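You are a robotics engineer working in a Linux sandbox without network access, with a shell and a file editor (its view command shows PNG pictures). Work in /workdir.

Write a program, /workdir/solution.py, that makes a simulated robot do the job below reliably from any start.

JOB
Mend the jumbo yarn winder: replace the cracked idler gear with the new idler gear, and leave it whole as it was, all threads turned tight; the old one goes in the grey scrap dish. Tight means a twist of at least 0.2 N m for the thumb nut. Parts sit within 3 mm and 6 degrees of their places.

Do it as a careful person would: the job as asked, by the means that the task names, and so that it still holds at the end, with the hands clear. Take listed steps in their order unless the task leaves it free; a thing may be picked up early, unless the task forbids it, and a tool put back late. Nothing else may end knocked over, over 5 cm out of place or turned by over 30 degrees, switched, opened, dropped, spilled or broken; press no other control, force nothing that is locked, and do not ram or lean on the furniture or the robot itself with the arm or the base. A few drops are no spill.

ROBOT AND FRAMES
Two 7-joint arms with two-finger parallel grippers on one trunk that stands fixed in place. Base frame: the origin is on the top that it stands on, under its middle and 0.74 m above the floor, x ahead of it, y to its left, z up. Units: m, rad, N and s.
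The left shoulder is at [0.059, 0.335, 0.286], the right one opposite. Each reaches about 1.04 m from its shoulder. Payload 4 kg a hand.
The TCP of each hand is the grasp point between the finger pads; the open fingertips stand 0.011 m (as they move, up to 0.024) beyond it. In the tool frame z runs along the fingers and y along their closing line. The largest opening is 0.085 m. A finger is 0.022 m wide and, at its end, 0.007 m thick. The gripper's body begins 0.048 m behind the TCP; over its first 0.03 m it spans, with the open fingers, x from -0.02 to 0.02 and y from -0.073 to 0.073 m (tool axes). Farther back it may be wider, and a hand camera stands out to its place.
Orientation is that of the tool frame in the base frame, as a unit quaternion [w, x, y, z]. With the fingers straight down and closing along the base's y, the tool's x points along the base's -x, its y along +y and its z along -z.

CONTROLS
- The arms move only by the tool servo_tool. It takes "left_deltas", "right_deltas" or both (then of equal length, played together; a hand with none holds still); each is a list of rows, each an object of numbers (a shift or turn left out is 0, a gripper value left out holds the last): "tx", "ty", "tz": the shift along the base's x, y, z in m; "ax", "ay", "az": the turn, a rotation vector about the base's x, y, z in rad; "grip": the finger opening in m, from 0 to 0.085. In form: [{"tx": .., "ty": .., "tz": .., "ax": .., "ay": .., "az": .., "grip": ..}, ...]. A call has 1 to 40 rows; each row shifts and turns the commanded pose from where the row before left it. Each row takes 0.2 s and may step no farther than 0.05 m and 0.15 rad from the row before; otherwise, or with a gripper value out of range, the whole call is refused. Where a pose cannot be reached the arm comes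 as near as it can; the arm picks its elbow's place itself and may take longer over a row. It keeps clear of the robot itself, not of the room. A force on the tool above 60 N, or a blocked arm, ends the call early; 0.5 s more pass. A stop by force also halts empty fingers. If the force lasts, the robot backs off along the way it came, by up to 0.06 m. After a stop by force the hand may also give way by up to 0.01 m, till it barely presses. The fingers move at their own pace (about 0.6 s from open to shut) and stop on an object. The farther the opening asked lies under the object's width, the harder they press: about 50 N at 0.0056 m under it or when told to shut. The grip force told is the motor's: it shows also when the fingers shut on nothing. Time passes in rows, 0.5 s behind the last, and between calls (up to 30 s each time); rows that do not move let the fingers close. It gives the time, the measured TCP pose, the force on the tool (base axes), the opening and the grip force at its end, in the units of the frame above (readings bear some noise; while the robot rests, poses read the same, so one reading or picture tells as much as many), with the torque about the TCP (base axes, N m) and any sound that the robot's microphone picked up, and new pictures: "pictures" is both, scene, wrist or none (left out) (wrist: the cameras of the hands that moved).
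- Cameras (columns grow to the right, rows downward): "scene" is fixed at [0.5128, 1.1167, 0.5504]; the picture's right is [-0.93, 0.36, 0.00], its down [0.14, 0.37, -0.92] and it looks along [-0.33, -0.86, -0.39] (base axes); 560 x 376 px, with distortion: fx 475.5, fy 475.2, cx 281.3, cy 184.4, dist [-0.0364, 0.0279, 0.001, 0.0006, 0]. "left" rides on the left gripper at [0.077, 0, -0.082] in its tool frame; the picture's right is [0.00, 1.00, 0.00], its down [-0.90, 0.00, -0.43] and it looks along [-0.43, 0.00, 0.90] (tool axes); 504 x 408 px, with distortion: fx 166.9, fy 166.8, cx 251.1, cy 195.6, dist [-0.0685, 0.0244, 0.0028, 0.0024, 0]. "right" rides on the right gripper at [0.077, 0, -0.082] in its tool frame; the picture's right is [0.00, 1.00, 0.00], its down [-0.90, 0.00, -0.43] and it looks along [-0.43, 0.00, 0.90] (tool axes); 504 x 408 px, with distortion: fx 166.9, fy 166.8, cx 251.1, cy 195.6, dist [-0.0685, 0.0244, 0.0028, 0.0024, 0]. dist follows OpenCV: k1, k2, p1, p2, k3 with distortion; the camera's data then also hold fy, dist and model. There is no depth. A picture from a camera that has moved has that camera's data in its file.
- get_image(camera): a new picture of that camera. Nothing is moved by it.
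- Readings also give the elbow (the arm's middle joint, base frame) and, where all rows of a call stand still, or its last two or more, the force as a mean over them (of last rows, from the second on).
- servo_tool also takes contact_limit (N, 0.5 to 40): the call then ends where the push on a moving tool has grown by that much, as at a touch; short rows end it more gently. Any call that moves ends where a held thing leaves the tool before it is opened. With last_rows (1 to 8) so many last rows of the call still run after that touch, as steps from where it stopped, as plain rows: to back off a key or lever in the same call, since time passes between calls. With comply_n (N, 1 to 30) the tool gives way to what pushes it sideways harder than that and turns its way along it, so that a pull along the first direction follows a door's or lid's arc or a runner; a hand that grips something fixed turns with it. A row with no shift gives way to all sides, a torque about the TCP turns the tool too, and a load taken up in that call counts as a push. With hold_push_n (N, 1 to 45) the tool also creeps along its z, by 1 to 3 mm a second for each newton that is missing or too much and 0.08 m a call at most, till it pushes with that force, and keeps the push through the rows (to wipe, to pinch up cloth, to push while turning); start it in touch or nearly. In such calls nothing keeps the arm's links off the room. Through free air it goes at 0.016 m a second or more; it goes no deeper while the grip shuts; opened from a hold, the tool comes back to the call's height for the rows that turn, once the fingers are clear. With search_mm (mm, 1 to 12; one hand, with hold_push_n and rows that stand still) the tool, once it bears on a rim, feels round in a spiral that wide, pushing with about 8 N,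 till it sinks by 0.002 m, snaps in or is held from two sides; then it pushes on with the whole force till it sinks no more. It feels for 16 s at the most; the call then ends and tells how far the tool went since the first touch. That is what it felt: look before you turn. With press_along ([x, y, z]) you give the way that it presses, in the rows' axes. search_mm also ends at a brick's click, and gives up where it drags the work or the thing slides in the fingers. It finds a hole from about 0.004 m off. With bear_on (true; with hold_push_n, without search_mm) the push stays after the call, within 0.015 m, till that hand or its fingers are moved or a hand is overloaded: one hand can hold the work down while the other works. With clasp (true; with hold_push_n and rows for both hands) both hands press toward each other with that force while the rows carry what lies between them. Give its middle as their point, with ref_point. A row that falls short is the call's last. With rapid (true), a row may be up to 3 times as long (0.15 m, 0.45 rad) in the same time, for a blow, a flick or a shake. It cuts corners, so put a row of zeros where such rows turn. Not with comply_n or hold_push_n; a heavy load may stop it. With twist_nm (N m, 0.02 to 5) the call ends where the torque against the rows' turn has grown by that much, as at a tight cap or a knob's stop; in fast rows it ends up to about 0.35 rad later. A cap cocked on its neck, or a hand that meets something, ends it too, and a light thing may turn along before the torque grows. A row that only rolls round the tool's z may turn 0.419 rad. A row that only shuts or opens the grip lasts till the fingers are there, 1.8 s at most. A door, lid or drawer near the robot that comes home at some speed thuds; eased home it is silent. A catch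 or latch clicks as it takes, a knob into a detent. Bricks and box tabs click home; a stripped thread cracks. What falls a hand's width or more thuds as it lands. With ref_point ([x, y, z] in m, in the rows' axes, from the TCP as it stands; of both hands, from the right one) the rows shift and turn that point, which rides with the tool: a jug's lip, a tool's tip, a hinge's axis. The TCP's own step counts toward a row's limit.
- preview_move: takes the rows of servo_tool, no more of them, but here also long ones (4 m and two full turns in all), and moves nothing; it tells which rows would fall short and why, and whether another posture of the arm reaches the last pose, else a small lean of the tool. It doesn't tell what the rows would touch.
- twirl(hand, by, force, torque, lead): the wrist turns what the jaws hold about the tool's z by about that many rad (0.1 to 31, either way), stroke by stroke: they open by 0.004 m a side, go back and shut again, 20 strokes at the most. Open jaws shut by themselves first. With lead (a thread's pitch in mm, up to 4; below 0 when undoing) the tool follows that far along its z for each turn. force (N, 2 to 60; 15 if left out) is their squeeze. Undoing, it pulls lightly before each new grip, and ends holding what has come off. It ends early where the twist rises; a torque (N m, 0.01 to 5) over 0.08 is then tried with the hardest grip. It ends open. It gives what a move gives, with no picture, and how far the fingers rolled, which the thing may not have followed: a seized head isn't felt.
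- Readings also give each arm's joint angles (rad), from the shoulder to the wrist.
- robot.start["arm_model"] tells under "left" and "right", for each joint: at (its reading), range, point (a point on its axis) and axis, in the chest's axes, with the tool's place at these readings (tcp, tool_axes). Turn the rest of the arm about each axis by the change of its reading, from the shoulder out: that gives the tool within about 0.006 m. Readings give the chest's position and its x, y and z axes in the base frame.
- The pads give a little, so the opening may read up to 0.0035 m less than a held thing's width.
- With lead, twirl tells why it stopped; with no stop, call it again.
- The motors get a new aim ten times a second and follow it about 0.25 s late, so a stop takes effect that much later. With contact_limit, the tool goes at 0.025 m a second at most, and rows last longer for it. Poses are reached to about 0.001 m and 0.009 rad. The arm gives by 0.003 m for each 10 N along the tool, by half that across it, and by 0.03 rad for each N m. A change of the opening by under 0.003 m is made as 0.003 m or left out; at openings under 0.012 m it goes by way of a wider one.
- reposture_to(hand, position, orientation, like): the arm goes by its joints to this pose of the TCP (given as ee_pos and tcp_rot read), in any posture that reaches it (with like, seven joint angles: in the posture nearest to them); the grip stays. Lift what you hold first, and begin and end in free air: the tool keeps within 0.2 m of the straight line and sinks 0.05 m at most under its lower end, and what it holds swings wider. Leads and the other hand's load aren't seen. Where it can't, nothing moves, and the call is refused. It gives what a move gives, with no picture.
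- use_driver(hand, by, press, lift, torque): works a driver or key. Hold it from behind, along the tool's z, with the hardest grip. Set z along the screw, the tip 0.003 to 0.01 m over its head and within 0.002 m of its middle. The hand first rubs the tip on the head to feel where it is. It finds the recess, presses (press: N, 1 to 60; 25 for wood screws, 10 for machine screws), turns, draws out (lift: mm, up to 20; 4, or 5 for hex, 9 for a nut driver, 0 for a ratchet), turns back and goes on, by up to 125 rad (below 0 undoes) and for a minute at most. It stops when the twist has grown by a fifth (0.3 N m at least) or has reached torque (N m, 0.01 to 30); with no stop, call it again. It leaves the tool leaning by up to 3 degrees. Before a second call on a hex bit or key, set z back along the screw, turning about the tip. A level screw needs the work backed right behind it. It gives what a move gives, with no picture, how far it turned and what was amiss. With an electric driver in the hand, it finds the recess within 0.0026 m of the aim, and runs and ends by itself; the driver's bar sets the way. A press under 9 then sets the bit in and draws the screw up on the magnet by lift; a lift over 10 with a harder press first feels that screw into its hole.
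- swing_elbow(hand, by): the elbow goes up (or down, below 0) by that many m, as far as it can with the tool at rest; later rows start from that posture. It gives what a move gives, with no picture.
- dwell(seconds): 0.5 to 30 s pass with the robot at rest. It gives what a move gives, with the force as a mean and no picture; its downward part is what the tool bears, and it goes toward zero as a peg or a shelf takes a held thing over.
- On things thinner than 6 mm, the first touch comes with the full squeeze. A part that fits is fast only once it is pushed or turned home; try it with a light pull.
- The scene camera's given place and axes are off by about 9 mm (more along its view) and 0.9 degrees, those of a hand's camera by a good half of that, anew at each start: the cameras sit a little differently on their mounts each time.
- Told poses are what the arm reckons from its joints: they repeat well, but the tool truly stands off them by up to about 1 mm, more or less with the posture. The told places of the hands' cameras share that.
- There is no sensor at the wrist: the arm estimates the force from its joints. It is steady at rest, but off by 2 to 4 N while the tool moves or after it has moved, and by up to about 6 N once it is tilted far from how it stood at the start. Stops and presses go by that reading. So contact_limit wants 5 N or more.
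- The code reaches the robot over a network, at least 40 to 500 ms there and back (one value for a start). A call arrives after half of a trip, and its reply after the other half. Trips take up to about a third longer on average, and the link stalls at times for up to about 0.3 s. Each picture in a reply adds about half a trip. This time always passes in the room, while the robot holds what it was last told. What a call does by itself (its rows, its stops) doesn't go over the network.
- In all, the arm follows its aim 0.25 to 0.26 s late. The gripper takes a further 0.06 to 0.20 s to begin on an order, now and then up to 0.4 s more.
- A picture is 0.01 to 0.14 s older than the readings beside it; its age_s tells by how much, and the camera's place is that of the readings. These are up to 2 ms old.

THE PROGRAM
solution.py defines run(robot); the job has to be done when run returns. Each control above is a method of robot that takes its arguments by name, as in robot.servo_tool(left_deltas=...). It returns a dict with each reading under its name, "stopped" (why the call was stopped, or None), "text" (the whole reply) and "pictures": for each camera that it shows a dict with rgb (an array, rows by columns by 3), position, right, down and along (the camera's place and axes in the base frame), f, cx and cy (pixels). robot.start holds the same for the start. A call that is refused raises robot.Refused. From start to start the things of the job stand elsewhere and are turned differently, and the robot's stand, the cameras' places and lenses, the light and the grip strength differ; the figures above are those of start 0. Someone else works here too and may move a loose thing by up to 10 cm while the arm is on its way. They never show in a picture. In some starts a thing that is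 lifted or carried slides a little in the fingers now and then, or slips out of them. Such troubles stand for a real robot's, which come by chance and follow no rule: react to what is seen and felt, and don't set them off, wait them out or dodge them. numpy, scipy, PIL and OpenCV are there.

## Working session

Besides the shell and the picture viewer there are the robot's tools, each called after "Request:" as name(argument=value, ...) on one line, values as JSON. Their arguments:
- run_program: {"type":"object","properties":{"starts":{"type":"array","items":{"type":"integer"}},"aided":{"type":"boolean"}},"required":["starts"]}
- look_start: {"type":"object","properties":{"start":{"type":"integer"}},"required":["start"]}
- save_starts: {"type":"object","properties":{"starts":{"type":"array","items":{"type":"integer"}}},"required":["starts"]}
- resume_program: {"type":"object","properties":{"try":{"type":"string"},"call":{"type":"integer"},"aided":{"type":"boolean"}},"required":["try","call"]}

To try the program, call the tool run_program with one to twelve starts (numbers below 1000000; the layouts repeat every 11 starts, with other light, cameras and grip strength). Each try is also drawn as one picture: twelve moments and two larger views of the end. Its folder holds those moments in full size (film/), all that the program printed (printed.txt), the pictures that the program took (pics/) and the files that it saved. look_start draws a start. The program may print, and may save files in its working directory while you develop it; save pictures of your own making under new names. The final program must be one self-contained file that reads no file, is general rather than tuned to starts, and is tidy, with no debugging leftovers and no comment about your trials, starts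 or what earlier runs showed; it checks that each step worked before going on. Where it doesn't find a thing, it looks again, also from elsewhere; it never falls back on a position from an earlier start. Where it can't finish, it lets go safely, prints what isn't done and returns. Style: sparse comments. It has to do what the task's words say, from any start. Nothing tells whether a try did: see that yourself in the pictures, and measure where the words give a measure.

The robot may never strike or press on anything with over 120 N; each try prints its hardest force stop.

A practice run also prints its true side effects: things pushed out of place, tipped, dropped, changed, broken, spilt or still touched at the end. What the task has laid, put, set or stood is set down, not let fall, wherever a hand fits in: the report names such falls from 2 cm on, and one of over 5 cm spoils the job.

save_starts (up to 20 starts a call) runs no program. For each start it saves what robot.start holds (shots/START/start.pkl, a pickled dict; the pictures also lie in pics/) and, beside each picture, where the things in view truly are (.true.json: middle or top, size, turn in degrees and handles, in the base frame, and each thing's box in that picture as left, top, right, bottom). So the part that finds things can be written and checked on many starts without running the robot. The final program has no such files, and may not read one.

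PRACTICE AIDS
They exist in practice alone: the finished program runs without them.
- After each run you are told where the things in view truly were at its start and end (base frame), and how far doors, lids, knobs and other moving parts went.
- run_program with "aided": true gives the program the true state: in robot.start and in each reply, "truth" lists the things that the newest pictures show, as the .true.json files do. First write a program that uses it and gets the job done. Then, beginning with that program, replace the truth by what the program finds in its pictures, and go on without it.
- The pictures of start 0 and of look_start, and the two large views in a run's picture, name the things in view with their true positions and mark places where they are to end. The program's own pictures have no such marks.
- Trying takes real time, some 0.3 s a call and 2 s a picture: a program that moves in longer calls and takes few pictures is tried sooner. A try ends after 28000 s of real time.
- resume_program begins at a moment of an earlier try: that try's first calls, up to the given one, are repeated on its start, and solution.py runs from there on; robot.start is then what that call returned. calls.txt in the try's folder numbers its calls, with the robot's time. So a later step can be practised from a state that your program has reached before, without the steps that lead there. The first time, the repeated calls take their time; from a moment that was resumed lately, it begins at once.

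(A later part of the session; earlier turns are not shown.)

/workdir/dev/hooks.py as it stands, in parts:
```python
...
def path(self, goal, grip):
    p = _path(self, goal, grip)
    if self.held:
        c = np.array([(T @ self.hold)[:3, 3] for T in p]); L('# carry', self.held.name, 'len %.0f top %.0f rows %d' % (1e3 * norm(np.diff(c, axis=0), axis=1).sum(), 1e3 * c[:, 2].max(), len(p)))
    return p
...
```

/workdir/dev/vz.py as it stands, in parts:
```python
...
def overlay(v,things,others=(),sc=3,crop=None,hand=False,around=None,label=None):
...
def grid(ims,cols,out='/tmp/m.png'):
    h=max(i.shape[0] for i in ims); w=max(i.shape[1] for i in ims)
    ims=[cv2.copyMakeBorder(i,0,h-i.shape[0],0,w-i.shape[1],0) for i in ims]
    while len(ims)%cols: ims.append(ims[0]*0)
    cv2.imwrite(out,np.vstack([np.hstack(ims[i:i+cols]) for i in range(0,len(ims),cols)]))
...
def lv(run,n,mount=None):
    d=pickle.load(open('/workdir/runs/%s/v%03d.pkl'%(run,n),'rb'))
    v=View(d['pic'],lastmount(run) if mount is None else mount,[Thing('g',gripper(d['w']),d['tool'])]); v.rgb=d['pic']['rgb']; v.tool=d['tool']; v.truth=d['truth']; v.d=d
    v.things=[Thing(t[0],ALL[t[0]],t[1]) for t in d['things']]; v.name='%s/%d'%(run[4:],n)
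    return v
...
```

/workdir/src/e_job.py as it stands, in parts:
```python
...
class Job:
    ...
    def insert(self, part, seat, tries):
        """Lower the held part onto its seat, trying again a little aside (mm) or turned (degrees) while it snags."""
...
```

Request:
run_program(starts=[2001,2002,2017,312,2067,2079,2092,329,327,37,2032,2025], aided=true)

```text
start 2001: the program ran to its end; ended at 927 s after 413 calls; force stops 0; side effects: none; picture: runs/063_start2001/film.png
truly, at the start (base frame, m): crank wheel middle [0.47, 0.1, 0.054], turned 90.0 degrees; spindle gear middle [0.47, 0.233, 0.05], turned 108.0 degrees; idler gear middle [0.363, -0.069, 0.014], turned -135.0 degrees; gear bridge middle [0.47, 0.211, 0.055], turned 90.0 degrees; winding head middle [0.47, 0.234, 0.125], turned 108.0 degrees; axle cap middle [0.47, 0.1, 0.051], turned 90.0 degrees; thumb nut middle [0.52, 0.187, 0.068], turned 90.0 degrees; thumb nut middle [0.42, 0.187, 0.068], turned 90.0 degrees; cracked idler gear middle [0.468, 0.187, 0.035], turned 90.0 degrees; grey scrap dish top [0.47, -0.19, 0.003], turned 90.0 degrees; winder leaflet middle [0.177, -0.051, 0.133], turned 85.0 degrees; grey scrap dish middle [0.47, -0.19, 0.011], turned 90.0 degrees
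truly, at the end (base frame, m): crank wheel middle [0.47, 0.1, 0.054], turned 90.0 degrees; idler gear middle [0.47, 0.187, 0.035], turned -159.0 degrees; gear bridge middle [0.47, 0.211, 0.055], turned 90.0 degrees; winding head middle [0.47, 0.234, 0.125], turned 107.0 degrees; axle cap middle [0.47, 0.1, 0.051], turned 90.0 degrees; thumb nut middle [0.52, 0.187, 0.068], turned -140.0 degrees; thumb nut middle [0.42, 0.187, 0.068], turned -164.0 degrees; cracked idler gear middle [0.471, -0.195, 0.018], turned 86.0 degrees; grey scrap dish top [0.47, -0.19, 0.003], turned 90.0 degrees; grey scrap dish middle [0.47, -0.19, 0.011], turned 90.0 degrees; winder leaflet middle [0.177, -0.051, 0.133], turned 85.0 degrees; folded orange t-shirt middle [0.454, -0.493, 0.052], turned 90.0 degrees; folded orange t-shirt middle [0.452, -0.5, 0.031], turned 91.0 degrees; folded orange t-shirt middle [0.464, -0.494, 0.01], turned 89.0 degrees
t 925.0 looks 58

start 2002: the program ran to its end; ended at 938 s after 459 calls; force stops 0; side effects: none; picture: runs/063_start2002/film.png
truly, at the start (base frame, m): crank wheel middle [0.22, 0.45, 0.054], turned 90.0 degrees; spindle gear middle [0.22, 0.583, 0.05], turned 108.0 degrees; idler gear middle [0.165, 0.298, 0.014], turned -140.0 degrees; gear bridge middle [0.22, 0.561, 0.055], turned 90.0 degrees; winding head middle [0.22, 0.584, 0.125], turned 108.0 degrees; axle cap middle [0.22, 0.45, 0.051], turned 90.0 degrees; thumb nut middle [0.27, 0.537, 0.068], turned 90.0 degrees; thumb nut middle [0.17, 0.537, 0.068], turned 90.0 degrees; cracked idler gear middle [0.218, 0.537, 0.035], turned 90.0 degrees; grey scrap dish top [0.22, 0.16, 0.003], turned 90.0 degrees; folded orange t-shirt middle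 [0.204, -0.143, 0.052], turned 90.0 degrees
truly, at the end (base frame, m): crank wheel middle [0.22, 0.45, 0.054], turned 90.0 degrees; spindle gear middle [0.22, 0.583, 0.05], turned 106.0 degrees; idler gear middle [0.22, 0.537, 0.035], turned -48.0 degrees; gear bridge middle [0.22, 0.561, 0.055], turned 90.0 degrees; winding head middle [0.22, 0.584, 0.125], turned 106.0 degrees; axle cap middle [0.22, 0.45, 0.051], turned 90.0 degrees; thumb nut middle [0.27, 0.537, 0.068], turned -147.0 degrees; thumb nut middle [0.17, 0.537, 0.068], turned -151.0 degrees; cracked idler gear middle [0.219, 0.168, 0.018], turned 77.0 degrees; grey scrap dish top [0.22, 0.16, 0.003], turned 90.0 degrees; grey scrap dish middle [0.22, 0.16, 0.011], turned 90.0 degrees; folded orange t-shirt middle [0.204, -0.143, 0.052], turned 90.0 degrees; folded orange t-shirt middle [0.202, -0.15, 0.031], turned 91.0 degrees; folded orange t-shirt middle [0.214, -0.144, 0.01], turned 89.0 degrees; winder leaflet middle [-0.19, 0.371, 0.133], turned 86.0 degrees
t 936.9 looks 63

start 2017: the program ran to its end; ended at 996 s after 470 calls; force stops 0; side effects: none; picture: runs/063_start2017/film.png
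truly, at the start (base frame, m): crank wheel middle [0.22, 0.45, 0.054], turned 90.0 degrees; spindle gear middle [0.22, 0.583, 0.05], turned 108.0 degrees; idler gear middle [0.352, 0.373, 0.014], turned 50.0 degrees; gear bridge middle [0.22, 0.561, 0.055], turned 90.0 degrees; winding head middle [0.22, 0.584, 0.125], turned 108.0 degrees; axle cap middle [0.22, 0.45, 0.051], turned 90.0 degrees; thumb nut middle [0.27, 0.537, 0.068], turned 90.0 degrees; thumb nut middle [0.17, 0.537, 0.068], turned 90.0 degrees; cracked idler gear middle [0.218, 0.537, 0.035], turned 90.0 degrees; grey scrap dish top [0.274, 0.214, 0.003], turned -145.0 degrees; grey scrap dish middle [0.274, 0.214, 0.011], turned -145.0 degrees; folded orange t-shirt middle [0.204, -0.143, 0.052], turned 90.0 degrees
truly, at the end (base frame, m): crank wheel middle [0.22, 0.45, 0.054], turned 90.0 degrees; spindle gear middle [0.22, 0.584, 0.05], turned 105.0 degrees; idler gear middle [0.22, 0.537, 0.035], turned -48.0 degrees; gear bridge middle [0.22, 0.561, 0.055], turned 90.0 degrees; winding head middle [0.22, 0.584, 0.125], turned 103.0 degrees; axle cap middle [0.22, 0.45, 0.051], turned 90.0 degrees; thumb nut middle [0.27, 0.537, 0.068], turned -146.0 degrees; thumb nut middle [0.17, 0.537, 0.068], turned -151.0 degrees; cracked idler gear middle [0.267, 0.217, 0.018], turned 94.0 degrees; grey scrap dish top [0.274, 0.214, 0.003], turned -145.0 degrees; grey scrap dish middle [0.274, 0.214, 0.011], turned -145.0 degrees; winder leaflet middle [-0.151, 0.438, 0.133], turned 99.0 degrees
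Stopped because the thumb nut does not sit as it should. Not done: check the result
t 996.0 looks 72

start 312: the program ran to its end; ended at 1542 s after 663 calls; force stops 0; side effects: jw head on the floor; picture: runs/063_start312/film.png
truly, at the start (base frame, m): crank wheel middle [0.22, 0.45, 0.054], turned 90.0 degrees; spindle gear middle [0.22, 0.583, 0.05], turned 108.0 degrees; idler gear middle [0.352, 0.373, 0.014], turned 50.0 degrees; gear bridge middle [0.22, 0.561, 0.055], turned 90.0 degrees; winding head middle [0.22, 0.584, 0.125], turned 108.0 degrees; axle cap middle [0.22, 0.45, 0.051], turned 90.0 degrees; thumb nut middle [0.27, 0.537, 0.068], turned 90.0 degrees; thumb nut middle [0.17, 0.537, 0.068], turned 90.0 degrees; cracked idler gear middle [0.218, 0.537, 0.035], turned 90.0 degrees; grey scrap dish top [0.274, 0.214, 0.003], turned -145.0 degrees
truly, at the end (base frame, m): crank wheel middle [0.22, 0.45, 0.054], turned 90.0 degrees; spindle gear middle [0.22, 0.583, 0.05], turned 107.0 degrees; idler gear middle [0.22, 0.537, 0.035], turned 174.0 degrees; gear bridge middle [0.22, 0.561, 0.055], turned 90.0 degrees; axle cap middle [0.22, 0.45, 0.051], turned 90.0 degrees; thumb nut middle [0.27, 0.537, 0.068], turned 126.0 degrees; thumb nut middle [0.17, 0.537, 0.068], turned 179.0 degrees; cracked idler gear middle [0.267, 0.216, 0.018], turned 94.0 degrees; grey scrap dish top [0.274, 0.214, 0.003], turned -145.0 degrees; winder leaflet middle [-0.154, 0.439, 0.133], turned 100.0 degrees
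Stopped because the winding head was not found. Not done: find the part that got away; put back the winding head; check the result
t 1537.1 looks 131

start 2067: the program ran to its end; ended at 1175 s after 496 calls; force stops 0; side effects: none; picture: runs/063_start2067/film.png
truly, at the start (base frame, m): crank wheel middle [0.47, 0.1, 0.054], turned 90.0 degrees; spindle gear middle [0.47, 0.233, 0.05], turned 108.0 degrees; idler gear middle [0.363, -0.069, 0.014], turned -135.0 degrees; gear bridge middle [0.47, 0.211, 0.055], turned 90.0 degrees; winding head middle [0.47, 0.234, 0.125], turned 108.0 degrees; axle cap middle [0.47, 0.1, 0.051], turned 90.0 degrees; thumb nut middle [0.52, 0.187, 0.068], turned 90.0 degrees; thumb nut middle [0.42, 0.187, 0.068], turned 90.0 degrees; cracked idler gear middle [0.468, 0.187, 0.035], turned 90.0 degrees; grey scrap dish top [0.47, -0.19, 0.003], turned 90.0 degrees; grey scrap dish middle [0.47, -0.19, 0.011], turned 90.0 degrees; winder leaflet middle [0.177, -0.051, 0.133], turned 85.0 degrees
truly, at the end (base frame, m): crank wheel middle [0.47, 0.1, 0.054], turned 90.0 degrees; idler gear middle [0.47, 0.187, 0.035], turned 174.0 degrees; gear bridge middle [0.47, 0.211, 0.055], turned 90.0 degrees; winding head middle [0.47, 0.234, 0.125], turned 107.0 degrees; axle cap middle [0.47, 0.1, 0.051], turned 90.0 degrees; thumb nut middle [0.52, 0.187, 0.068], turned -140.0 degrees; thumb nut middle [0.42, 0.187, 0.068], turned -144.0 degrees; cracked idler gear middle [0.469, -0.19, 0.018], turned 70.0 degrees; grey scrap dish top [0.47, -0.19, 0.003], turned 90.0 degrees; grey scrap dish middle [0.47, -0.19, 0.011], turned 90.0 degrees; winder leaflet middle [0.177, -0.051, 0.133], turned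 85.0 degrees; folded orange t-shirt middle [0.454, -0.493, 0.052], turned 90.0 degrees; folded orange t-shirt middle [0.452, -0.5, 0.031], turned 91.0 degrees; folded orange t-shirt middle [0.464, -0.494, 0.01], turned 89.0 degrees
t 1172.3 looks 81

start 2079: the program ran to its end; ended at 936 s after 432 calls; force stops 0; side effects: none; picture: runs/063_start2079/film.png
truly, at the start (base frame, m): crank wheel middle [0.22, 0.45, 0.054], turned 90.0 degrees; spindle gear middle [0.22, 0.583, 0.05], turned 108.0 degrees; idler gear middle [0.165, 0.298, 0.014], turned -140.0 degrees; gear bridge middle [0.22, 0.561, 0.055], turned 90.0 degrees; winding head middle [0.22, 0.584, 0.125], turned 108.0 degrees; axle cap middle [0.22, 0.45, 0.051], turned 90.0 degrees; thumb nut middle [0.27, 0.537, 0.068], turned 90.0 degrees; thumb nut middle [0.17, 0.537, 0.068], turned 90.0 degrees; cracked idler gear middle [0.218, 0.537, 0.035], turned 90.0 degrees; grey scrap dish top [0.22, 0.16, 0.003], turned 90.0 degrees
truly, at the end (base frame, m): crank wheel middle [0.22, 0.45, 0.054], turned 90.0 degrees; spindle gear middle [0.22, 0.583, 0.05], turned 109.0 degrees; idler gear middle [0.22, 0.537, 0.035], turned 145.0 degrees; gear bridge middle [0.22, 0.561, 0.055], turned 90.0 degrees; winding head middle [0.22, 0.584, 0.125], turned 110.0 degrees; axle cap middle [0.22, 0.45, 0.051], turned 90.0 degrees; thumb nut middle [0.27, 0.537, 0.068], turned -146.0 degrees; cracked idler gear middle [0.219, 0.161, 0.018], turned 77.0 degrees; grey scrap dish top [0.22, 0.16, 0.003], turned 90.0 degrees; grey scrap dish middle [0.22, 0.16, 0.011], turned 90.0 degrees; folded orange t-shirt middle [0.204, -0.143, 0.052], turned 90.0 degrees; folded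 orange t-shirt middle [0.202, -0.15, 0.031], turned 91.0 degrees; folded orange t-shirt middle [0.214, -0.144, 0.01], turned 89.0 degrees
t 936.1 looks 63

start 2092: the program ran to its end; ended at 968 s after 453 calls; force stops 0; side effects: none; picture: runs/063_start2092/film.png
truly, at the start (base frame, m): crank wheel middle [0.22, 0.45, 0.054], turned 90.0 degrees; spindle gear middle [0.22, 0.583, 0.05], turned 108.0 degrees; idler gear middle [0.332, 0.287, 0.014], turned -119.0 degrees; gear bridge middle [0.22, 0.561, 0.055], turned 90.0 degrees; winding head middle [0.22, 0.584, 0.125], turned 108.0 degrees; axle cap middle [0.22, 0.45, 0.051], turned 90.0 degrees; thumb nut middle [0.27, 0.537, 0.068], turned 90.0 degrees; thumb nut middle [0.17, 0.537, 0.068], turned 90.0 degrees; cracked idler gear middle [0.218, 0.537, 0.035], turned 90.0 degrees; grey scrap dish top [0.202, 0.264, 0.003], turned 173.0 degrees
truly, at the end (base frame, m): crank wheel middle [0.22, 0.45, 0.054], turned 90.0 degrees; spindle gear middle [0.22, 0.583, 0.05], turned 108.0 degrees; idler gear middle [0.219, 0.537, 0.035], turned 173.0 degrees; gear bridge middle [0.22, 0.561, 0.055], turned 90.0 degrees; winding head middle [0.22, 0.584, 0.125], turned 107.0 degrees; axle cap middle [0.22, 0.45, 0.051], turned 90.0 degrees; thumb nut middle [0.27, 0.537, 0.068], turned 99.0 degrees; thumb nut middle [0.17, 0.537, 0.068], turned -152.0 degrees; cracked idler gear middle [0.203, 0.264, 0.018], turned 99.0 degrees; grey scrap dish top [0.202, 0.264, 0.003], turned 173.0 degrees; grey scrap dish middle [0.202, 0.264, 0.011], turned 173.0 degrees; winder leaflet middle [-0.139, 0.387, 0.133], turned 95.0 degrees; folded orange t-shirt middle [0.204, -0.143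, 0.052], turned 90.0 degrees
t 967.0 looks 68

start 329: the program ran to its end; ended at 1333 s after 572 calls; force stops 0; side effects: none; picture: runs/063_start329/film.png
truly, at the start (base frame, m): crank wheel middle [0.47, 0.1, 0.054], turned 90.0 degrees; spindle gear middle [0.47, 0.233, 0.05], turned 108.0 degrees; idler gear middle [0.363, -0.069, 0.014], turned -135.0 degrees; gear bridge middle [0.47, 0.211, 0.055], turned 90.0 degrees; winding head middle [0.47, 0.234, 0.125], turned 108.0 degrees; axle cap middle [0.47, 0.1, 0.051], turned 90.0 degrees; thumb nut middle [0.52, 0.187, 0.068], turned 90.0 degrees; thumb nut middle [0.42, 0.187, 0.068], turned 90.0 degrees; cracked idler gear middle [0.468, 0.187, 0.035], turned 90.0 degrees; grey scrap dish top [0.47, -0.19, 0.003], turned 90.0 degrees; winder leaflet middle [0.177, -0.051, 0.133], turned 85.0 degrees
truly, at the end (base frame, m): crank wheel middle [0.47, 0.1, 0.054], turned 90.0 degrees; idler gear middle [0.47, 0.187, 0.035], turned 173.0 degrees; gear bridge middle [0.47, 0.211, 0.055], turned 90.0 degrees; winding head middle [0.47, 0.234, 0.125], turned 107.0 degrees; axle cap middle [0.47, 0.1, 0.051], turned 90.0 degrees; thumb nut middle [0.52, 0.187, 0.068], turned -153.0 degrees; thumb nut middle [0.42, 0.187, 0.068], turned 162.0 degrees; cracked idler gear middle [0.469, -0.188, 0.018], turned 71.0 degrees; grey scrap dish top [0.47, -0.19, 0.003], turned 90.0 degrees; grey scrap dish middle [0.47, -0.19, 0.011], turned 90.0 degrees; winder leaflet middle [0.177, -0.051, 0.133], turned 85.0 degrees; folded orange t-shirt middle [0.454, -0.493, 0.052], turned 90.0 degrees; folded orange t-shirt middle [0.452, -0.5, 0.031], turned 91.0 degrees; folded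 orange t-shirt middle [0.464, -0.494, 0.01], turned 89.0 degrees
t 1330.6 looks 100

start 327: the program ran to its end; ended at 790 s after 326 calls; force stops 0; side effects: none; picture: runs/063_start327/film.png
truly, at the start (base frame, m): crank wheel middle [0.22, 0.45, 0.054], turned 90.0 degrees; spindle gear middle [0.22, 0.583, 0.05], turned 108.0 degrees; idler gear middle [0.165, 0.276, 0.014], turned -75.0 degrees; gear bridge middle [0.22, 0.561, 0.055], turned 90.0 degrees; winding head middle [0.22, 0.584, 0.125], turned 108.0 degrees; axle cap middle [0.22, 0.45, 0.051], turned 90.0 degrees; thumb nut middle [0.27, 0.537, 0.068], turned 90.0 degrees; thumb nut middle [0.17, 0.537, 0.068], turned 90.0 degrees; cracked idler gear middle [0.218, 0.537, 0.035], turned 90.0 degrees; grey scrap dish top [0.22, 0.16, 0.003], turned 90.0 degrees; grey scrap dish middle [0.22, 0.16, 0.011], turned 90.0 degrees; folded orange t-shirt middle [0.204, -0.143, 0.052], turned 90.0 degrees; folded orange t-shirt middle [0.202, -0.15, 0.031], turned 91.0 degrees; folded orange t-shirt middle [0.214, -0.144, 0.01], turned 89.0 degrees
truly, at the end (base frame, m): crank wheel middle [0.22, 0.45, 0.054], turned 90.0 degrees; spindle gear middle [0.22, 0.583, 0.05], turned 108.0 degrees; idler gear middle [0.078, 0.242, 0.014], turned -75.0 degrees; gear bridge middle [0.082, 0.771, 0.005], turned 174.0 degrees; winding head middle [0.247, 0.758, 0.062], turned 106.0 degrees; axle cap middle [0.22, 0.45, 0.051], turned 90.0 degrees; thumb nut middle [0.105, 0.579, 0.008], turned -128.0 degrees; thumb nut middle [0.09, 0.649, 0.008], turned -119.0 degrees; cracked idler gear middle [0.219, 0.162, 0.018], turned 77.0 degrees; grey scrap dish top [0.22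, 0.16, 0.003], turned 90.0 degrees; folded orange t-shirt middle [0.204, -0.143, 0.052], turned 90.0 degrees; folded orange t-shirt middle [0.202, -0.15, 0.031], turned 91.0 degrees; folded orange t-shirt middle [0.214, -0.144, 0.01], turned 89.0 degrees; grey scrap dish middle [0.22, 0.16, 0.011], turned 90.0 degrees
Stopped because the new gear was not found. Not done: find the part that got away; put on the new gear; put back the gear bridge; put back a thumb nut; put back a thumb nut; tighten a thumb nut; tighten a thumb nut; put back the winding head; check the result
t 768.0 looks 73

start 37: the program ran to its end; ended at 1343 s after 629 calls; force stops 0; side effects: none; picture: runs/063_start37/film.png
truly, at the start (base frame, m): crank wheel middle [0.22, 0.45, 0.054], turned 90.0 degrees; idler gear middle [0.352, 0.373, 0.014], turned 50.0 degrees; gear bridge middle [0.22, 0.561, 0.055], turned 90.0 degrees; winding head middle [0.22, 0.584, 0.125], turned 108.0 degrees; axle cap middle [0.22, 0.45, 0.051], turned 90.0 degrees; thumb nut middle [0.27, 0.537, 0.068], turned 90.0 degrees; thumb nut middle [0.17, 0.537, 0.068], turned 90.0 degrees; cracked idler gear middle [0.218, 0.537, 0.035], turned 90.0 degrees; grey scrap dish top [0.274, 0.214, 0.003], turned -145.0 degrees; grey scrap dish middle [0.274, 0.214, 0.011], turned -145.0 degrees; folded orange t-shirt middle [0.204, -0.143, 0.052], turned 90.0 degrees
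truly, at the end (base frame, m): crank wheel middle [0.22, 0.45, 0.054], turned 90.0 degrees; idler gear middle [0.22, 0.536, 0.035], turned -48.0 degrees; gear bridge middle [0.22, 0.561, 0.055], turned 90.0 degrees; winding head middle [0.22, 0.584, 0.125], turned 105.0 degrees; axle cap middle [0.22, 0.45, 0.051], turned 90.0 degrees; thumb nut middle [0.27, 0.537, 0.068], turned -145.0 degrees; thumb nut middle [0.17, 0.537, 0.068], turned -28.0 degrees; cracked idler gear middle [0.275, 0.214, 0.018], turned 94.0 degrees; grey scrap dish top [0.274, 0.214, 0.003], turned -145.0 degrees; grey scrap dish middle [0.274, 0.214, 0.011], turned -145.0 degrees; folded orange t-shirt middle [0.204, -0.143, 0.052], turned 90.0 degrees; folded orange t-shirt middle [0.202, -0.15, 0.031], turned 91.0 degrees; folded orange t-shirt middle [0.214, -0.144, 0.01], turned 89.0 degrees; winder leaflet middle [-0.151, 0.438, 0.133], turned 99.0 degrees
t 1341.9 looks 119

start 2032: the program ran to its end; ended at 1071 s after 512 calls; force stops 0; side effects: none; picture: runs/063_start2032/film.png
truly, at the start (base frame, m): crank wheel middle [0.22, 0.45, 0.054], turned 90.0 degrees; spindle gear middle [0.22, 0.583, 0.05], turned 108.0 degrees; idler gear middle [0.166, 0.276, 0.014], turned -75.0 degrees; gear bridge middle [0.22, 0.561, 0.055], turned 90.0 degrees; winding head middle [0.22, 0.584, 0.125], turned 108.0 degrees; axle cap middle [0.22, 0.45, 0.051], turned 90.0 degrees; thumb nut middle [0.27, 0.537, 0.068], turned 90.0 degrees; thumb nut middle [0.17, 0.537, 0.068], turned 90.0 degrees; cracked idler gear middle [0.218, 0.537, 0.035], turned 90.0 degrees; grey scrap dish top [0.22, 0.16, 0.003], turned 90.0 degrees; folded orange t-shirt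 middle [0.204, -0.143, 0.052], turned 90.0 degrees; grey scrap dish middle [0.22, 0.16, 0.011], turned 90.0 degrees
truly, at the end (base frame, m): crank wheel middle [0.22, 0.45, 0.054], turned 90.0 degrees; spindle gear middle [0.22, 0.583, 0.05], turned 108.0 degrees; idler gear middle [0.22, 0.537, 0.035], turned -160.0 degrees; gear bridge middle [0.22, 0.561, 0.055], turned 90.0 degrees; winding head middle [0.22, 0.584, 0.125], turned 108.0 degrees; axle cap middle [0.22, 0.45, 0.051], turned 90.0 degrees; thumb nut middle [0.27, 0.537, 0.068], turned -144.0 degrees; cracked idler gear middle [0.219, 0.162, 0.018], turned 76.0 degrees; grey scrap dish top [0.22, 0.16, 0.003], turned 90.0 degrees; grey scrap dish middle [0.22, 0.16, 0.011], turned 90.0 degrees; folded orange t-shirt middle [0.204, -0.143, 0.052], turned 90.0 degrees; folded orange t-shirt middle [0.202, -0.15, 0.031], turned 91.0 degrees; folded orange t-shirt middle [0.214, -0.144, 0.01], turned 89.0 degrees
t 1070.6 looks 86

start 2025: the program ran to its end; ended at 1062 s after 486 calls; force stops 0; side effects: none; picture: runs/063_start2025/film.png
truly, at the start (base frame, m): crank wheel middle [0.198, -0.368, 0.054], turned -45.0 degrees; spindle gear middle [0.292, -0.462, 0.05], turned -27.0 degrees; idler gear middle [0.43, -0.353, 0.014], turned 147.0 degrees; gear bridge middle [0.277, -0.446, 0.055], turned -45.0 degrees; winding head middle [0.293, -0.462, 0.125], turned -27.0 degrees; axle cap middle [0.198, -0.368, 0.051], turned -45.0 degrees; thumb nut middle [0.224, -0.464, 0.068], turned -45.0 degrees; thumb nut middle [0.295, -0.393, 0.068], turned -45.0 degrees; cracked idler gear middle [0.261, -0.428, 0.035], turned -45.0 degrees; grey scrap dish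 top [0.11, -0.169, 0.003], turned 128.0 degrees; winder leaflet middle [0.379, 0.018, 0.133], turned -38.0 degrees
truly, at the end (base frame, m): crank wheel middle [0.198, -0.368, 0.054], turned -45.0 degrees; spindle gear middle [0.292, -0.462, 0.05], turned -28.0 degrees; idler gear middle [0.259, -0.429, 0.035], turned 93.0 degrees; gear bridge middle [0.276, -0.446, 0.055], turned -45.0 degrees; winding head middle [0.293, -0.462, 0.125], turned -28.0 degrees; axle cap middle [0.198, -0.368, 0.051], turned -45.0 degrees; thumb nut middle [0.224, -0.464, 0.068], turned 45.0 degrees; thumb nut middle [0.295, -0.393, 0.068], turned 71.0 degrees; cracked idler gear middle [0.109, -0.165, 0.018], turned 55.0 degrees; grey scrap dish top [0.11, -0.169, 0.003], turned 128.0 degrees; grey scrap dish middle [0.11, -0.169, 0.011], turned 128.0 degrees; winder leaflet middle [0.379, 0.018, 0.133], turned -38.0 degrees; folded orange t-shirt middle [-0.21, 0.063, 0.052], turned -45.0 degrees; folded orange t-shirt middle [-0.213, 0.069, 0.031], turned -44.0 degrees; folded orange t-shirt middle [-0.218, 0.056, 0.01], turned -46.0 degrees
t 1059.7 looks 69
```

```bash
cd /workdir && cat dev/show.sh; dev/py dev/rec2.py runs/063* | cut -c1-260 | head -70
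```

```text
#!/bin/bash
# show.sh RUN FROMCALL TOCALL [regex]
awk -v a=$2 -v b=$3 '{c=substr($2,2)+0} c>=a&&c<=b' /workdir/runs/$1/log.txt | grep -E "${4:-.}" | sed -E 's/ q \[.*\] ez....//; s/ +/ /g; s/^ ?[0-9.]+ //; s/stopped in row [0-9]+ \([a-z ]+\): //; s/.contact_limit.: /lim/' | cut -c1-${W:-190}
== 063_start2001 slid
== 063_start2002 c199!! fetch Anew()
== 063_start2017 c214!! confirm Anew() | retry | slid | c258!! aim_at_seat Anew() | slid | c469!! inspect Failed('the thumb nut does not sit as it should')
== 063_start2025 c233!! confirm Anew() | retry
== 063_start2032 
  c161 SLIP (189.0 566.7 116.1 y-89.2 t0.1) | c162!! gets_to Anew() | c241!! fetch Anew() | c446!! confirm Anew()
== 063_start2067 slid | slid | slid | c187!! set_down Anew() | c251!! confirm Anew()
== 063_start2079 c197!! fetch Anew()
== 063_start2092 c238!! confirm Anew()
== 063_start312 slid | slid | c202!! aim_at_seat Anew() | slid | slid | c243!! aim_at_seat Anew() | slid | slid | c336!! aim_at_seat Anew() | slid | c344!! set_down Anew() | c471!! confirm Anew() | plan L16 P56 W32 >0 | 
  c512 SLIP (251.5 776.7 305.7 y-7.6 t48.2) | c513!! rise Anew() | c662!! locate Failed('the winding head was not found')
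== 063_start327 slid | c200!! confirm Anew() | c203 SHORT | c205 SHORT | c206 SHORT | c207 SHORT | c325!! locate Failed('the new gear was not found')
== 063_start329 
  c93 SLIP (474.8 375.2 49.0 y97.2 t0.2) | c94!! gets_to Anew() | slid | slid | 
  c252 SLIP (528.2 347.0 57.1 y120.5 t0.1) | c253!! gets_to Anew() | plan L40 P49 W27 >15 | c291!! park Anew() | c375!! confirm Anew() | c403!! plan_rescue Hemmed('the hand does not get at the thumb nut') | make_way thumb nut 
== 063_start37 slid | c30!! check_hold Anew() | slid | c32!! check_hold Anew() | slid | c195!! set_down Anew() | slid | c269!! aim_at_seat Anew() | slid | slid | c289!! aim_at_seat Anew() | slid | 
  c379 SLIP (130.9 613.3 98.9 y-162.5 t0.2) | c380!! gets_to Anew() | c437!! plan_rescue Hemmed('the hand does not get at the thumb nut') | make_way thumb nut  | plan L25 P155 W27 >105 | c468!! park Anew()
```

```bash
cd /workdir && grep -nE "# step|OFF|any_pose|!!|> (locate|recover|hunt|confirm)|new gear" runs/063_start327/log.txt | awk -F: '$1>150' | cut -c1-210 | tail -50
```

```text
756: 448.4 c214       # any_pose new gear [v33,v34,v35,v36] [0.128  0.5762 0.055 ] 0.07 [0.1181 0.5867 0.0442] tilt 99 TRUE d=[ 35.7 343.   29.5] y-75 t0
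757: 448.4 c214       # any_pose new gear [v33,v34,v35,v36] [0.166  0.2765 0.05  ] -1.06 [0.1497 0.2604 0.061 ] tilt 50 TRUE d=[68.2 18.  50.2] y-75 t0
798: 483.0 c225       # any_pose new gear [v37,v38,v39,v40] [ 0.1791 -0.0235  0.055 ] 0.43 [ 0.1763 -0.0356  0.0342] tilt 64 TRUE d=[  97.3 -281.9   22.3] y-75 t0
799: 483.0 c225       # any_pose new gear [v37,v38,v39,v40] [ 0.278  -0.0235  0.07  ] -0.13 [ 0.2855 -0.0334  0.0495] tilt 60 TRUE d=[ 206.3 -279.4   37.9] y-75 t0
800: 483.0 c225       # any_pose new gear [v37,v38,v39,v40] [0.016  0.5762 0.055 ] 0.26 [-0.001   0.5847  0.0365] tilt 40 TRUE d=[-81.6 344.2  26.3] y-75 t0
801: 483.0 c225       # any_pose new gear [v37,v38,v39,v40] [0.0801 0.0755 0.1   ] -0.90 [0.0818 0.0835 0.0802] tilt 71 TRUE d=[   1.1 -162.3   67.7] y-75 t0
802: 483.0 c225       # any_pose new gear [v37,v38,v39,v40] [0.115  0.5762 0.025 ] -0.12 [0.1327 0.5667 0.0337] tilt 134 TRUE d=[ 56.5 321.7  16.3] y-75 t0
803: 483.0 c225       # any_pose new gear [v37,v38,v39,v40] [0.2198 0.1628 0.01  ] -0.19 [0.222  0.1613 0.0122] tilt 16 TRUE d=[142.6 -80.3   2.9] y-75 t0
804: 483.0 c225       # any_pose new gear [v37,v38,v39,v40] [0.316  0.2765 0.05  ] -0.60 [0.3024 0.2539 0.0349] tilt 95 TRUE d=[226.5   7.5  20.5] y-75 t0
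847: 520.2 c237       # any_pose new gear [v41,v42,v43,v44] [ 0.1763 -0.0356  0.0342] 0.28 [ 0.1612 -0.0515  0.03  ] tilt 86 TRUE d=[  81.7 -298.2   16.3] y-75 t0
892: 548.2 c250       # any_pose new gear [v45,v46,v47,v48] [-0.035   0.6156  0.025 ] 0.43 [-0.0388  0.6246  0.0149] tilt 180 TRUE d=[-116.6  382.5   -4. ] y-75 t0
893: 548.2 c250       # any_pose new gear [v45,v46,v47,v48] [0.0931 0.1265 0.1   ] -1.20 [0.0882 0.1125 0.0992] tilt 69 TRUE d=[   7.5 -133.2   86.9] y-75 t0
894: 548.2 c250       # any_pose new gear [v45,v46,v47,v48] [-0.134   0.5981  0.1   ] -1.03 [-0.1288  0.5864  0.0725] tilt 123 TRUE d=[-203.7  341.7   55.9] y-75 t0
895: 548.2 c250       # any_pose new gear [v45,v46,v47,v48] [0.2911 0.1265 0.1   ] -1.11 [0.2965 0.1127 0.1117] tilt 51 TRUE d=[ 222.2 -129.4  100.9] y-75 t0
896: 548.2 c250       # any_pose new gear [v45,v46,v47,v48] [0.1106 0.5806 0.01  ] -0.13 [0.1267 0.5838 0.022 ] tilt 0 TRUE d=[ 48.9 341.9  12.8] y-75 t0
897: 548.2 c250       # any_pose new gear [v45,v46,v47,v48] [0.3143 0.1614 0.01  ] 0.01 [0.3008 0.168  0.0196] tilt 180 TRUE d=[222.9 -74.1   0.7] y-75 t0
898: 548.2 c250       # any_pose new gear [v45,v46,v47,v48] [0.166  0.4265 0.05  ] -0.21 [0.1466 0.4407 0.0417] tilt 0 TRUE d=[ 68.7 198.7  32.5] y-75 t0
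941: 586.2 c262       # any_pose new gear [v49,v50,v51,v52] [-0.0388  0.6246  0.0149] 0.38 [-0.0374  0.6296  0.0166] tilt 180 TRUE d=[-115.2  387.6   -2.3] y-75 t0
989: 624.0 c277       # any_pose new gear [v53,v54,v55,v56] [ 0.2212 -0.0687  0.04  ] 0.41 [ 0.2392 -0.053   0.0301] tilt 72 TRUE d=[ 161.1 -299.6   17.7] y-75 t0
990: 624.0 c277       # any_pose new gear [v53,v54,v55,v56] [ 0.1513 -0.0396  0.1   ] -2.12 [ 0.1394 -0.0377  0.109 ] tilt 46 TRUE d=[  64.9 -278.8   98.2] y-75 t0
991: 624.0 c277       # any_pose new gear [v53,v54,v55,v56] [0.3551 0.3156 0.085 ] -0.80 [0.3511 0.3077 0.0707] tilt 63 TRUE d=[277.4  66.   58.9] y-75 t0
992: 624.0 c277       # any_pose new gear [v53,v54,v55,v56] [ 0.1455 -0.1735  0.055 ] 0.03 [ 0.1618 -0.1589  0.0405] tilt 127 TRUE d=[  87.7 -401.1   23.7] y-75 t0
993: 624.0 c277       # any_pose new gear [v53,v54,v55,v56] [ 0.3493 -0.0571  0.1   ] -1.12 [ 0.35   -0.0679  0.0826] tilt 73 TRUE d=[ 276.6 -310.3   70.2] y-75 t0
994: 624.0 c277       # any_pose new gear [v53,v54,v55,v56] [ 0.0291 -0.1735  0.07  ] -0.73 [ 0.0169 -0.1859  0.0427] tilt 145 TRUE d=[ -60.8 -425.2   24.7] y-75 t0
995: 624.0 c277       # any_pose new gear [v53,v54,v55,v56] [0.166  0.1265 0.05  ] -0.19 [0.183  0.1401 0.0255] tilt 42 TRUE d=[106.7 -99.2  15.2] y-75 t0
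1036: 661.9 c288       # any_pose new gear [v57,v58,v59,v60] [ 0.2392 -0.053   0.0301] 0.24 [ 0.2512 -0.0648  0.0332] tilt 89 TRUE d=[ 173.4 -311.6   19.2] y-75 t0
1079: 685.4 c300       # any_pose new gear [v61,v62,v63,v64] [ 0.2941 -0.0235  0.07  ] 0.04 [ 0.2831 -0.0511  0.0439] tilt 90 TRUE d=[ 202.9 -297.5   29.7] y-75 t0
1080: 685.4 c300       # any_pose new gear [v61,v62,v63,v64] [ 0.201  -0.0235  0.055 ] 0.18 [ 0.181  -0.0363  0.0412] tilt 70 TRUE d=[ 102.  -282.8   28.6] y-75 t0
1081: 685.4 c300       # any_pose new gear [v61,v62,v63,v64] [ 0.2301 -0.0235  0.07  ] -0.22 [ 0.2201 -0.0389  0.0477] tilt 62 TRUE d=[ 143.5 -276.8   35.9] y-75 t0
1082: 685.4 c300       # any_pose new gear [v61,v62,v63,v64] [0.166 0.256 0.1  ] -0.69 [0.1586 0.258  0.0909] tilt 65 TRUE d=[77.  13.6 79.1] y-75 t0
1083: 685.4 c300       # any_pose new gear [v61,v62,v63,v64] [0.166 0.32  0.1  ] -0.99 [0.1466 0.3225 0.0909] tilt 82 TRUE d=[64.2 78.5 77.7] y-75 t0
1084: 685.4 c300       # any_pose new gear [v61,v62,v63,v64] [0.166  0.5063 0.1   ] -0.18 [0.1744 0.5244 0.0854] tilt 144 TRUE d=[ 98.9 281.1  67.4] y-75 t0
1085: 685.4 c300       # any_pose new gear [v61,v62,v63,v64] [0.466  0.2765 0.05  ] 0.22 [0.4676 0.2754 0.0306] tilt 114 TRUE d=[389.   37.8  14.6] y-75 t0
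1128: 723.3 c312       # any_pose new gear [v65,v66,v67,v68] [0.1979 0.8762 0.025 ] 0.31 [0.191  0.8794 0.0198] tilt 180 TRUE d=[113.1 637.3   0.9] y-75 t0
1129: 723.3 c312       # any_pose new gear [v65,v66,v67,v68] [0.0291 0.8762 0.025 ] 0.34 [0.0415 0.8698 0.0236] tilt 51 TRUE d=[-36.1 631.5  12.7] y-75 t0
1130: 723.3 c312       # any_pose new gear [v65,v66,v67,v68] [-0.0233  0.6899  0.025 ] 0.21 [-0.026   0.6906  0.0161] tilt 0 TRUE d=[-103.9  448.8    7. ] y-75 t0
1131: 723.3 c312       # any_pose new gear [v65,v66,v67,v68] [0.1921 0.8121 0.1   ] 0.37 [0.211  0.8015 0.0969] tilt 0 TRUE d=[133.1 559.5  87.7] y-75 t0
1132: 723.3 c312       # any_pose new gear [v65,v66,v67,v68] [0.3493 0.4221 0.1   ] -0.94 [0.3251 0.4401 0.0941] tilt 121 TRUE d=[242.8 198.4  77.7] y-75 t0
1133: 723.3 c312       # any_pose new gear [v65,v66,v67,v68] [0.3435 0.7656 0.1   ] -0.48 [0.3392 0.7431 0.0825] tilt 0 TRUE d=[261.3 501.2  73.4] y-75 t0
1134: 723.3 c312       # any_pose new gear [v65,v66,v67,v68] [0.166  0.5765 0.05  ] -0.24 [0.1528 0.5581 0.0606] tilt 180 TRUE d=[ 75.  316.1  41.8] y-75 t0
1179: 768.0 c325       # any_pose new gear [v69,v70,v71,v72] [ 0.0349 -0.3235  0.07  ] -0.56 [ 0.0308 -0.3123  0.0572] tilt 96 TRUE d=[ -47.8 -549.5   42.6] y-75 t0
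1180: 768.0 c325       # any_pose new gear [v69,v70,v71,v72] [ 0.2794 -0.079   0.025 ] 0.34 [ 0.2885 -0.0739  0.0284] tilt 73 TRUE d=[ 207.2 -312.6   15.7] y-75 t0
1181: 768.0 c325       # any_pose new gear [v69,v70,v71,v72] [ 0.1513 -0.1838  0.085 ] -0.57 [ 0.1346 -0.2066  0.0533] tilt 146 TRUE d=[  59.3 -449.3   35.3] y-75 t0
1182: 768.0 c325       # any_pose new gear [v69,v70,v71,v72] [ 0.1164 -0.079   0.04  ] 0.38 [ 0.1335 -0.0571  0.0307] tilt 112 TRUE d=[  55.2 -303.7   15. ] y-75 t0
1183: 768.0 c325       # any_pose new gear [v69,v70,v71,v72] [ 0.2794 -0.2071  0.055 ] -0.34 [ 0.2995 -0.201   0.0517] tilt 103 TRUE d=[ 226.1 -444.2   36.5] y-75 t0
1184: 768.0 c325       # any_pose new gear [v69,v70,v71,v72] [-1.00e-04 -2.42e-01  1.00e-02] -0.04 [-0.0029 -0.2347  0.0123] tilt 16 TRUE d=[ -80.2 -477.8    3. ] y-75 t0
1185: 768.0 c325       # any_pose new gear [v69,v70,v71,v72] [ 0.166  -0.0235  0.05  ] 0.17 [ 0.146  -0.0459  0.0296] tilt 86 TRUE d=[  70.9 -291.7   15.7] y-75 t0
1186: 768.0 c325       !! locate Failed('the new gear was not found')
1187: 768.0 c325     !! recover Failed('the new gear was not found')
1188: 768.0 c325   !! attempt Failed('the new gear was not found')
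```

```bash
cd /workdir && W=230 dev/show.sh 063_start327 196 214 '\. |look|any_pose' | head -40; cat > /tmp/v.py <<'E'
import sys; sys.path.insert(0,'dev')
from vz import *
run=sys.argv[1]; sc=float(sys.argv[2]); ims=[]
for n in sys.argv[3:]:
    v=lv(run,int(n)); ims.append(overlay(v,[],sc=sc,crop=(0,0,504,340),label=n))
grid(ims,int(1560/(504*sc)))
E
cp /tmp/v.py dev/v.py; dev/py dev/v.py 063_start327 1 32 33 34 35 36 45
```

```text
c196 . servo 1 (174.9 270.6 43.3 y-33.3 t22.2) w0.0 g30 F [0.2, -0.8, 0.2] Tz 0.2 
c197 . servo 1 (174.9 270.6 43.2 y-33.3 t22.2) w38.0 g0 F [0.3, -0.9, 0.2] Tz 0.2 
c198 . servo 7 (174.7 270.5 108.4 y-33.3 t22.0) w38.0 g0 F [0.7, -0.5, 0.2] Tz -0.04 
c199 . servo 5 (174.8 270.5 108.2 y-33.3 t22.2) w38.0 g0 F [0.6, -0.6, 0.0] Tz -0.04 
c200 look 32 (175.0 270.8 108.1 y-33.4 t22.1)
c201 . servo 8 (175.5 270.1 250.0 y-33.4 t21.9) w38.0 g0 F [0.7, -0.1, 0.2] Tz -0.03 
c201 > look_round (166.0 276.5 0.0 y0.0 t0.0) 0.25 0.04 0.08 
c201 > look_down [0.166 0.2765 0. ] 0.25 -2.35 0.08 
c202 . servo 14 (167.7 273.3 282.3 y-106.6 t9.4) w85.3 g0 F [0.1, -1.1, -0.5] Tz 0.03 
c203 . servo 11 (162.7 274.6 267.3 y-161.1 t0.1) w85.3 g0 F [1.2, -1.5, 0.2] Tz 0.19 left hand out of reach, approached as far as the arm can: row 11 (row 11: the arm would meet the robot's body; short by 0.009 m and 0.0 rad)
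c204 look 33 (162.8 274.9 267.3 y-161.1 t0.1)
c204 < look_down v33 
c204 > look_down [0.126 0.2765 0. ] 0.25 -0.8 0.08 
c205 . servo 14 (147.5 274.2 316.8 y-127.0 t0.1) w85.3 g0 F [0.3, -0.7, -0.3] Tz 0.13 left hand out of reach, approached as far as the arm can: row 8 (row 8: the arm would meet the robot's body; short by 0.002 m and 0.087 rad)
c206 . servo 7 (143.6 275.0 316.9 y-118.9 t0.1) w85.3 g0 F [0.8, -0.7, 0.0] Tz 0.04 left hand out of reach, approached as far as the arm can: row 2 (row 2: the arm would meet the robot's body; short by 0.003 m and 0.105 rad)
c207 . servo 10 {lim15} (143.7 275.0 316.9 y-119.0 t0.1) w85.3 g0 F [0.8, -0.7, -0.1] Tz 0.04 left hand out of reach, approached as far as the arm can: row 3 (row 3: the arm would meet the robot's body; short by 0.003 m and 0.105 
c208 look 34 (143.6 274.9 316.8 y-119.0 t0.1)
c208 < look_down v34 
c208 > look_down [0.206 0.2765 0. ] 0.25 0.8 0.08 
c209 . servo 14 (178.4 275.1 283.6 y-40.0 t0.0) w85.3 g0 F [-0.1, -1.3, 0.6] Tz 0.18 
c210 . servo 12 (208.2 277.4 249.8 y25.7 t0.0) w85.3 g0 F [0.7, 0.2, 0.0] Tz 0.05 
c211 look 35 (208.2 277.4 249.8 y25.7 t0.1)
c211 < look_down v35 
c211 > look_down [0.166 0.2765 0. ] 0.25 2.35 0.08 
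c212 . servo 14 (168.3 278.0 279.6 y102.1 t0.2) w85.3 g0 F [0.6, -0.9, -0.3] Tz 0.08 
c213 . servo 3 (164.8 278.7 280.0 y108.4 t0.1) w85.3 g0 F [0.6, -0.8, -0.3] Tz 0.05 
c214 look 36 (165.0 278.6 279.8 y108.3 t0.1)
c214 < look_down v36 
c214 < look_round [v33,v34,v35,v36] 
c214 # any_pose new gear [v33,v34,v35,v36] [ 0.1397 -0.0235 0.055 ] 0.29 [ 0.1436 -0.0344 0.0341] tilt 96 TRUE d=[ 68.6 -272.6 19.8] y-75 t0
c214 # any_pose new gear [v33,v34,v35,v36] [0.3435 0.5063 0.1 ] -0.58 [0.336 0.5231 0.0997] tilt 180 TRUE d=[258.1 281.1 80.8] y-75 t0
c214 # any_pose new gear [v33,v34,v35,v36] [0.1164 0.5354 0.01 ] 0.22 [0.124 0.55 0.0176] tilt 180 TRUE d=[ 46.2 308. -1.2] y-75 t0
c214 # any_pose new gear [v33,v34,v35,v36] [0.0465 0.5762 0.1 ] -1.45 [0.0464 0.5846 0.1005] tilt 106 TRUE d=[-29.2 338.6 85.1] y-75 t0
c214 # any_pose new gear [v33,v34,v35,v36] [0.0349 0.4889 0.1 ] -1.68 [0.0391 0.5048 0.1078] tilt 83 TRUE d=[-43.3 264.8 94.6] y-75 t0
c214 # any_pose new gear [v33,v34,v35,v36] [0.128 0.5762 0.055 ] 0.07 [0.1181 0.5867 0.0442] tilt 99 TRUE d=[ 35.7 343. 29.5] y-75 t0
c214 # any_pose new gear [v33,v34,v35,v36] [0.166 0.2765 0.05 ] -1.06 [0.1497 0.2604 0.061 ] tilt 50 TRUE d=[68.2 18. 50.2] y-75 t0
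c214 > look_round (316.0 276.5 0.0 y0.0 t0.0) 0.25 0.04 0.08 
c214 > look_down [0.316 0.2765 0. ] 0.25 2.35 0.08 
```

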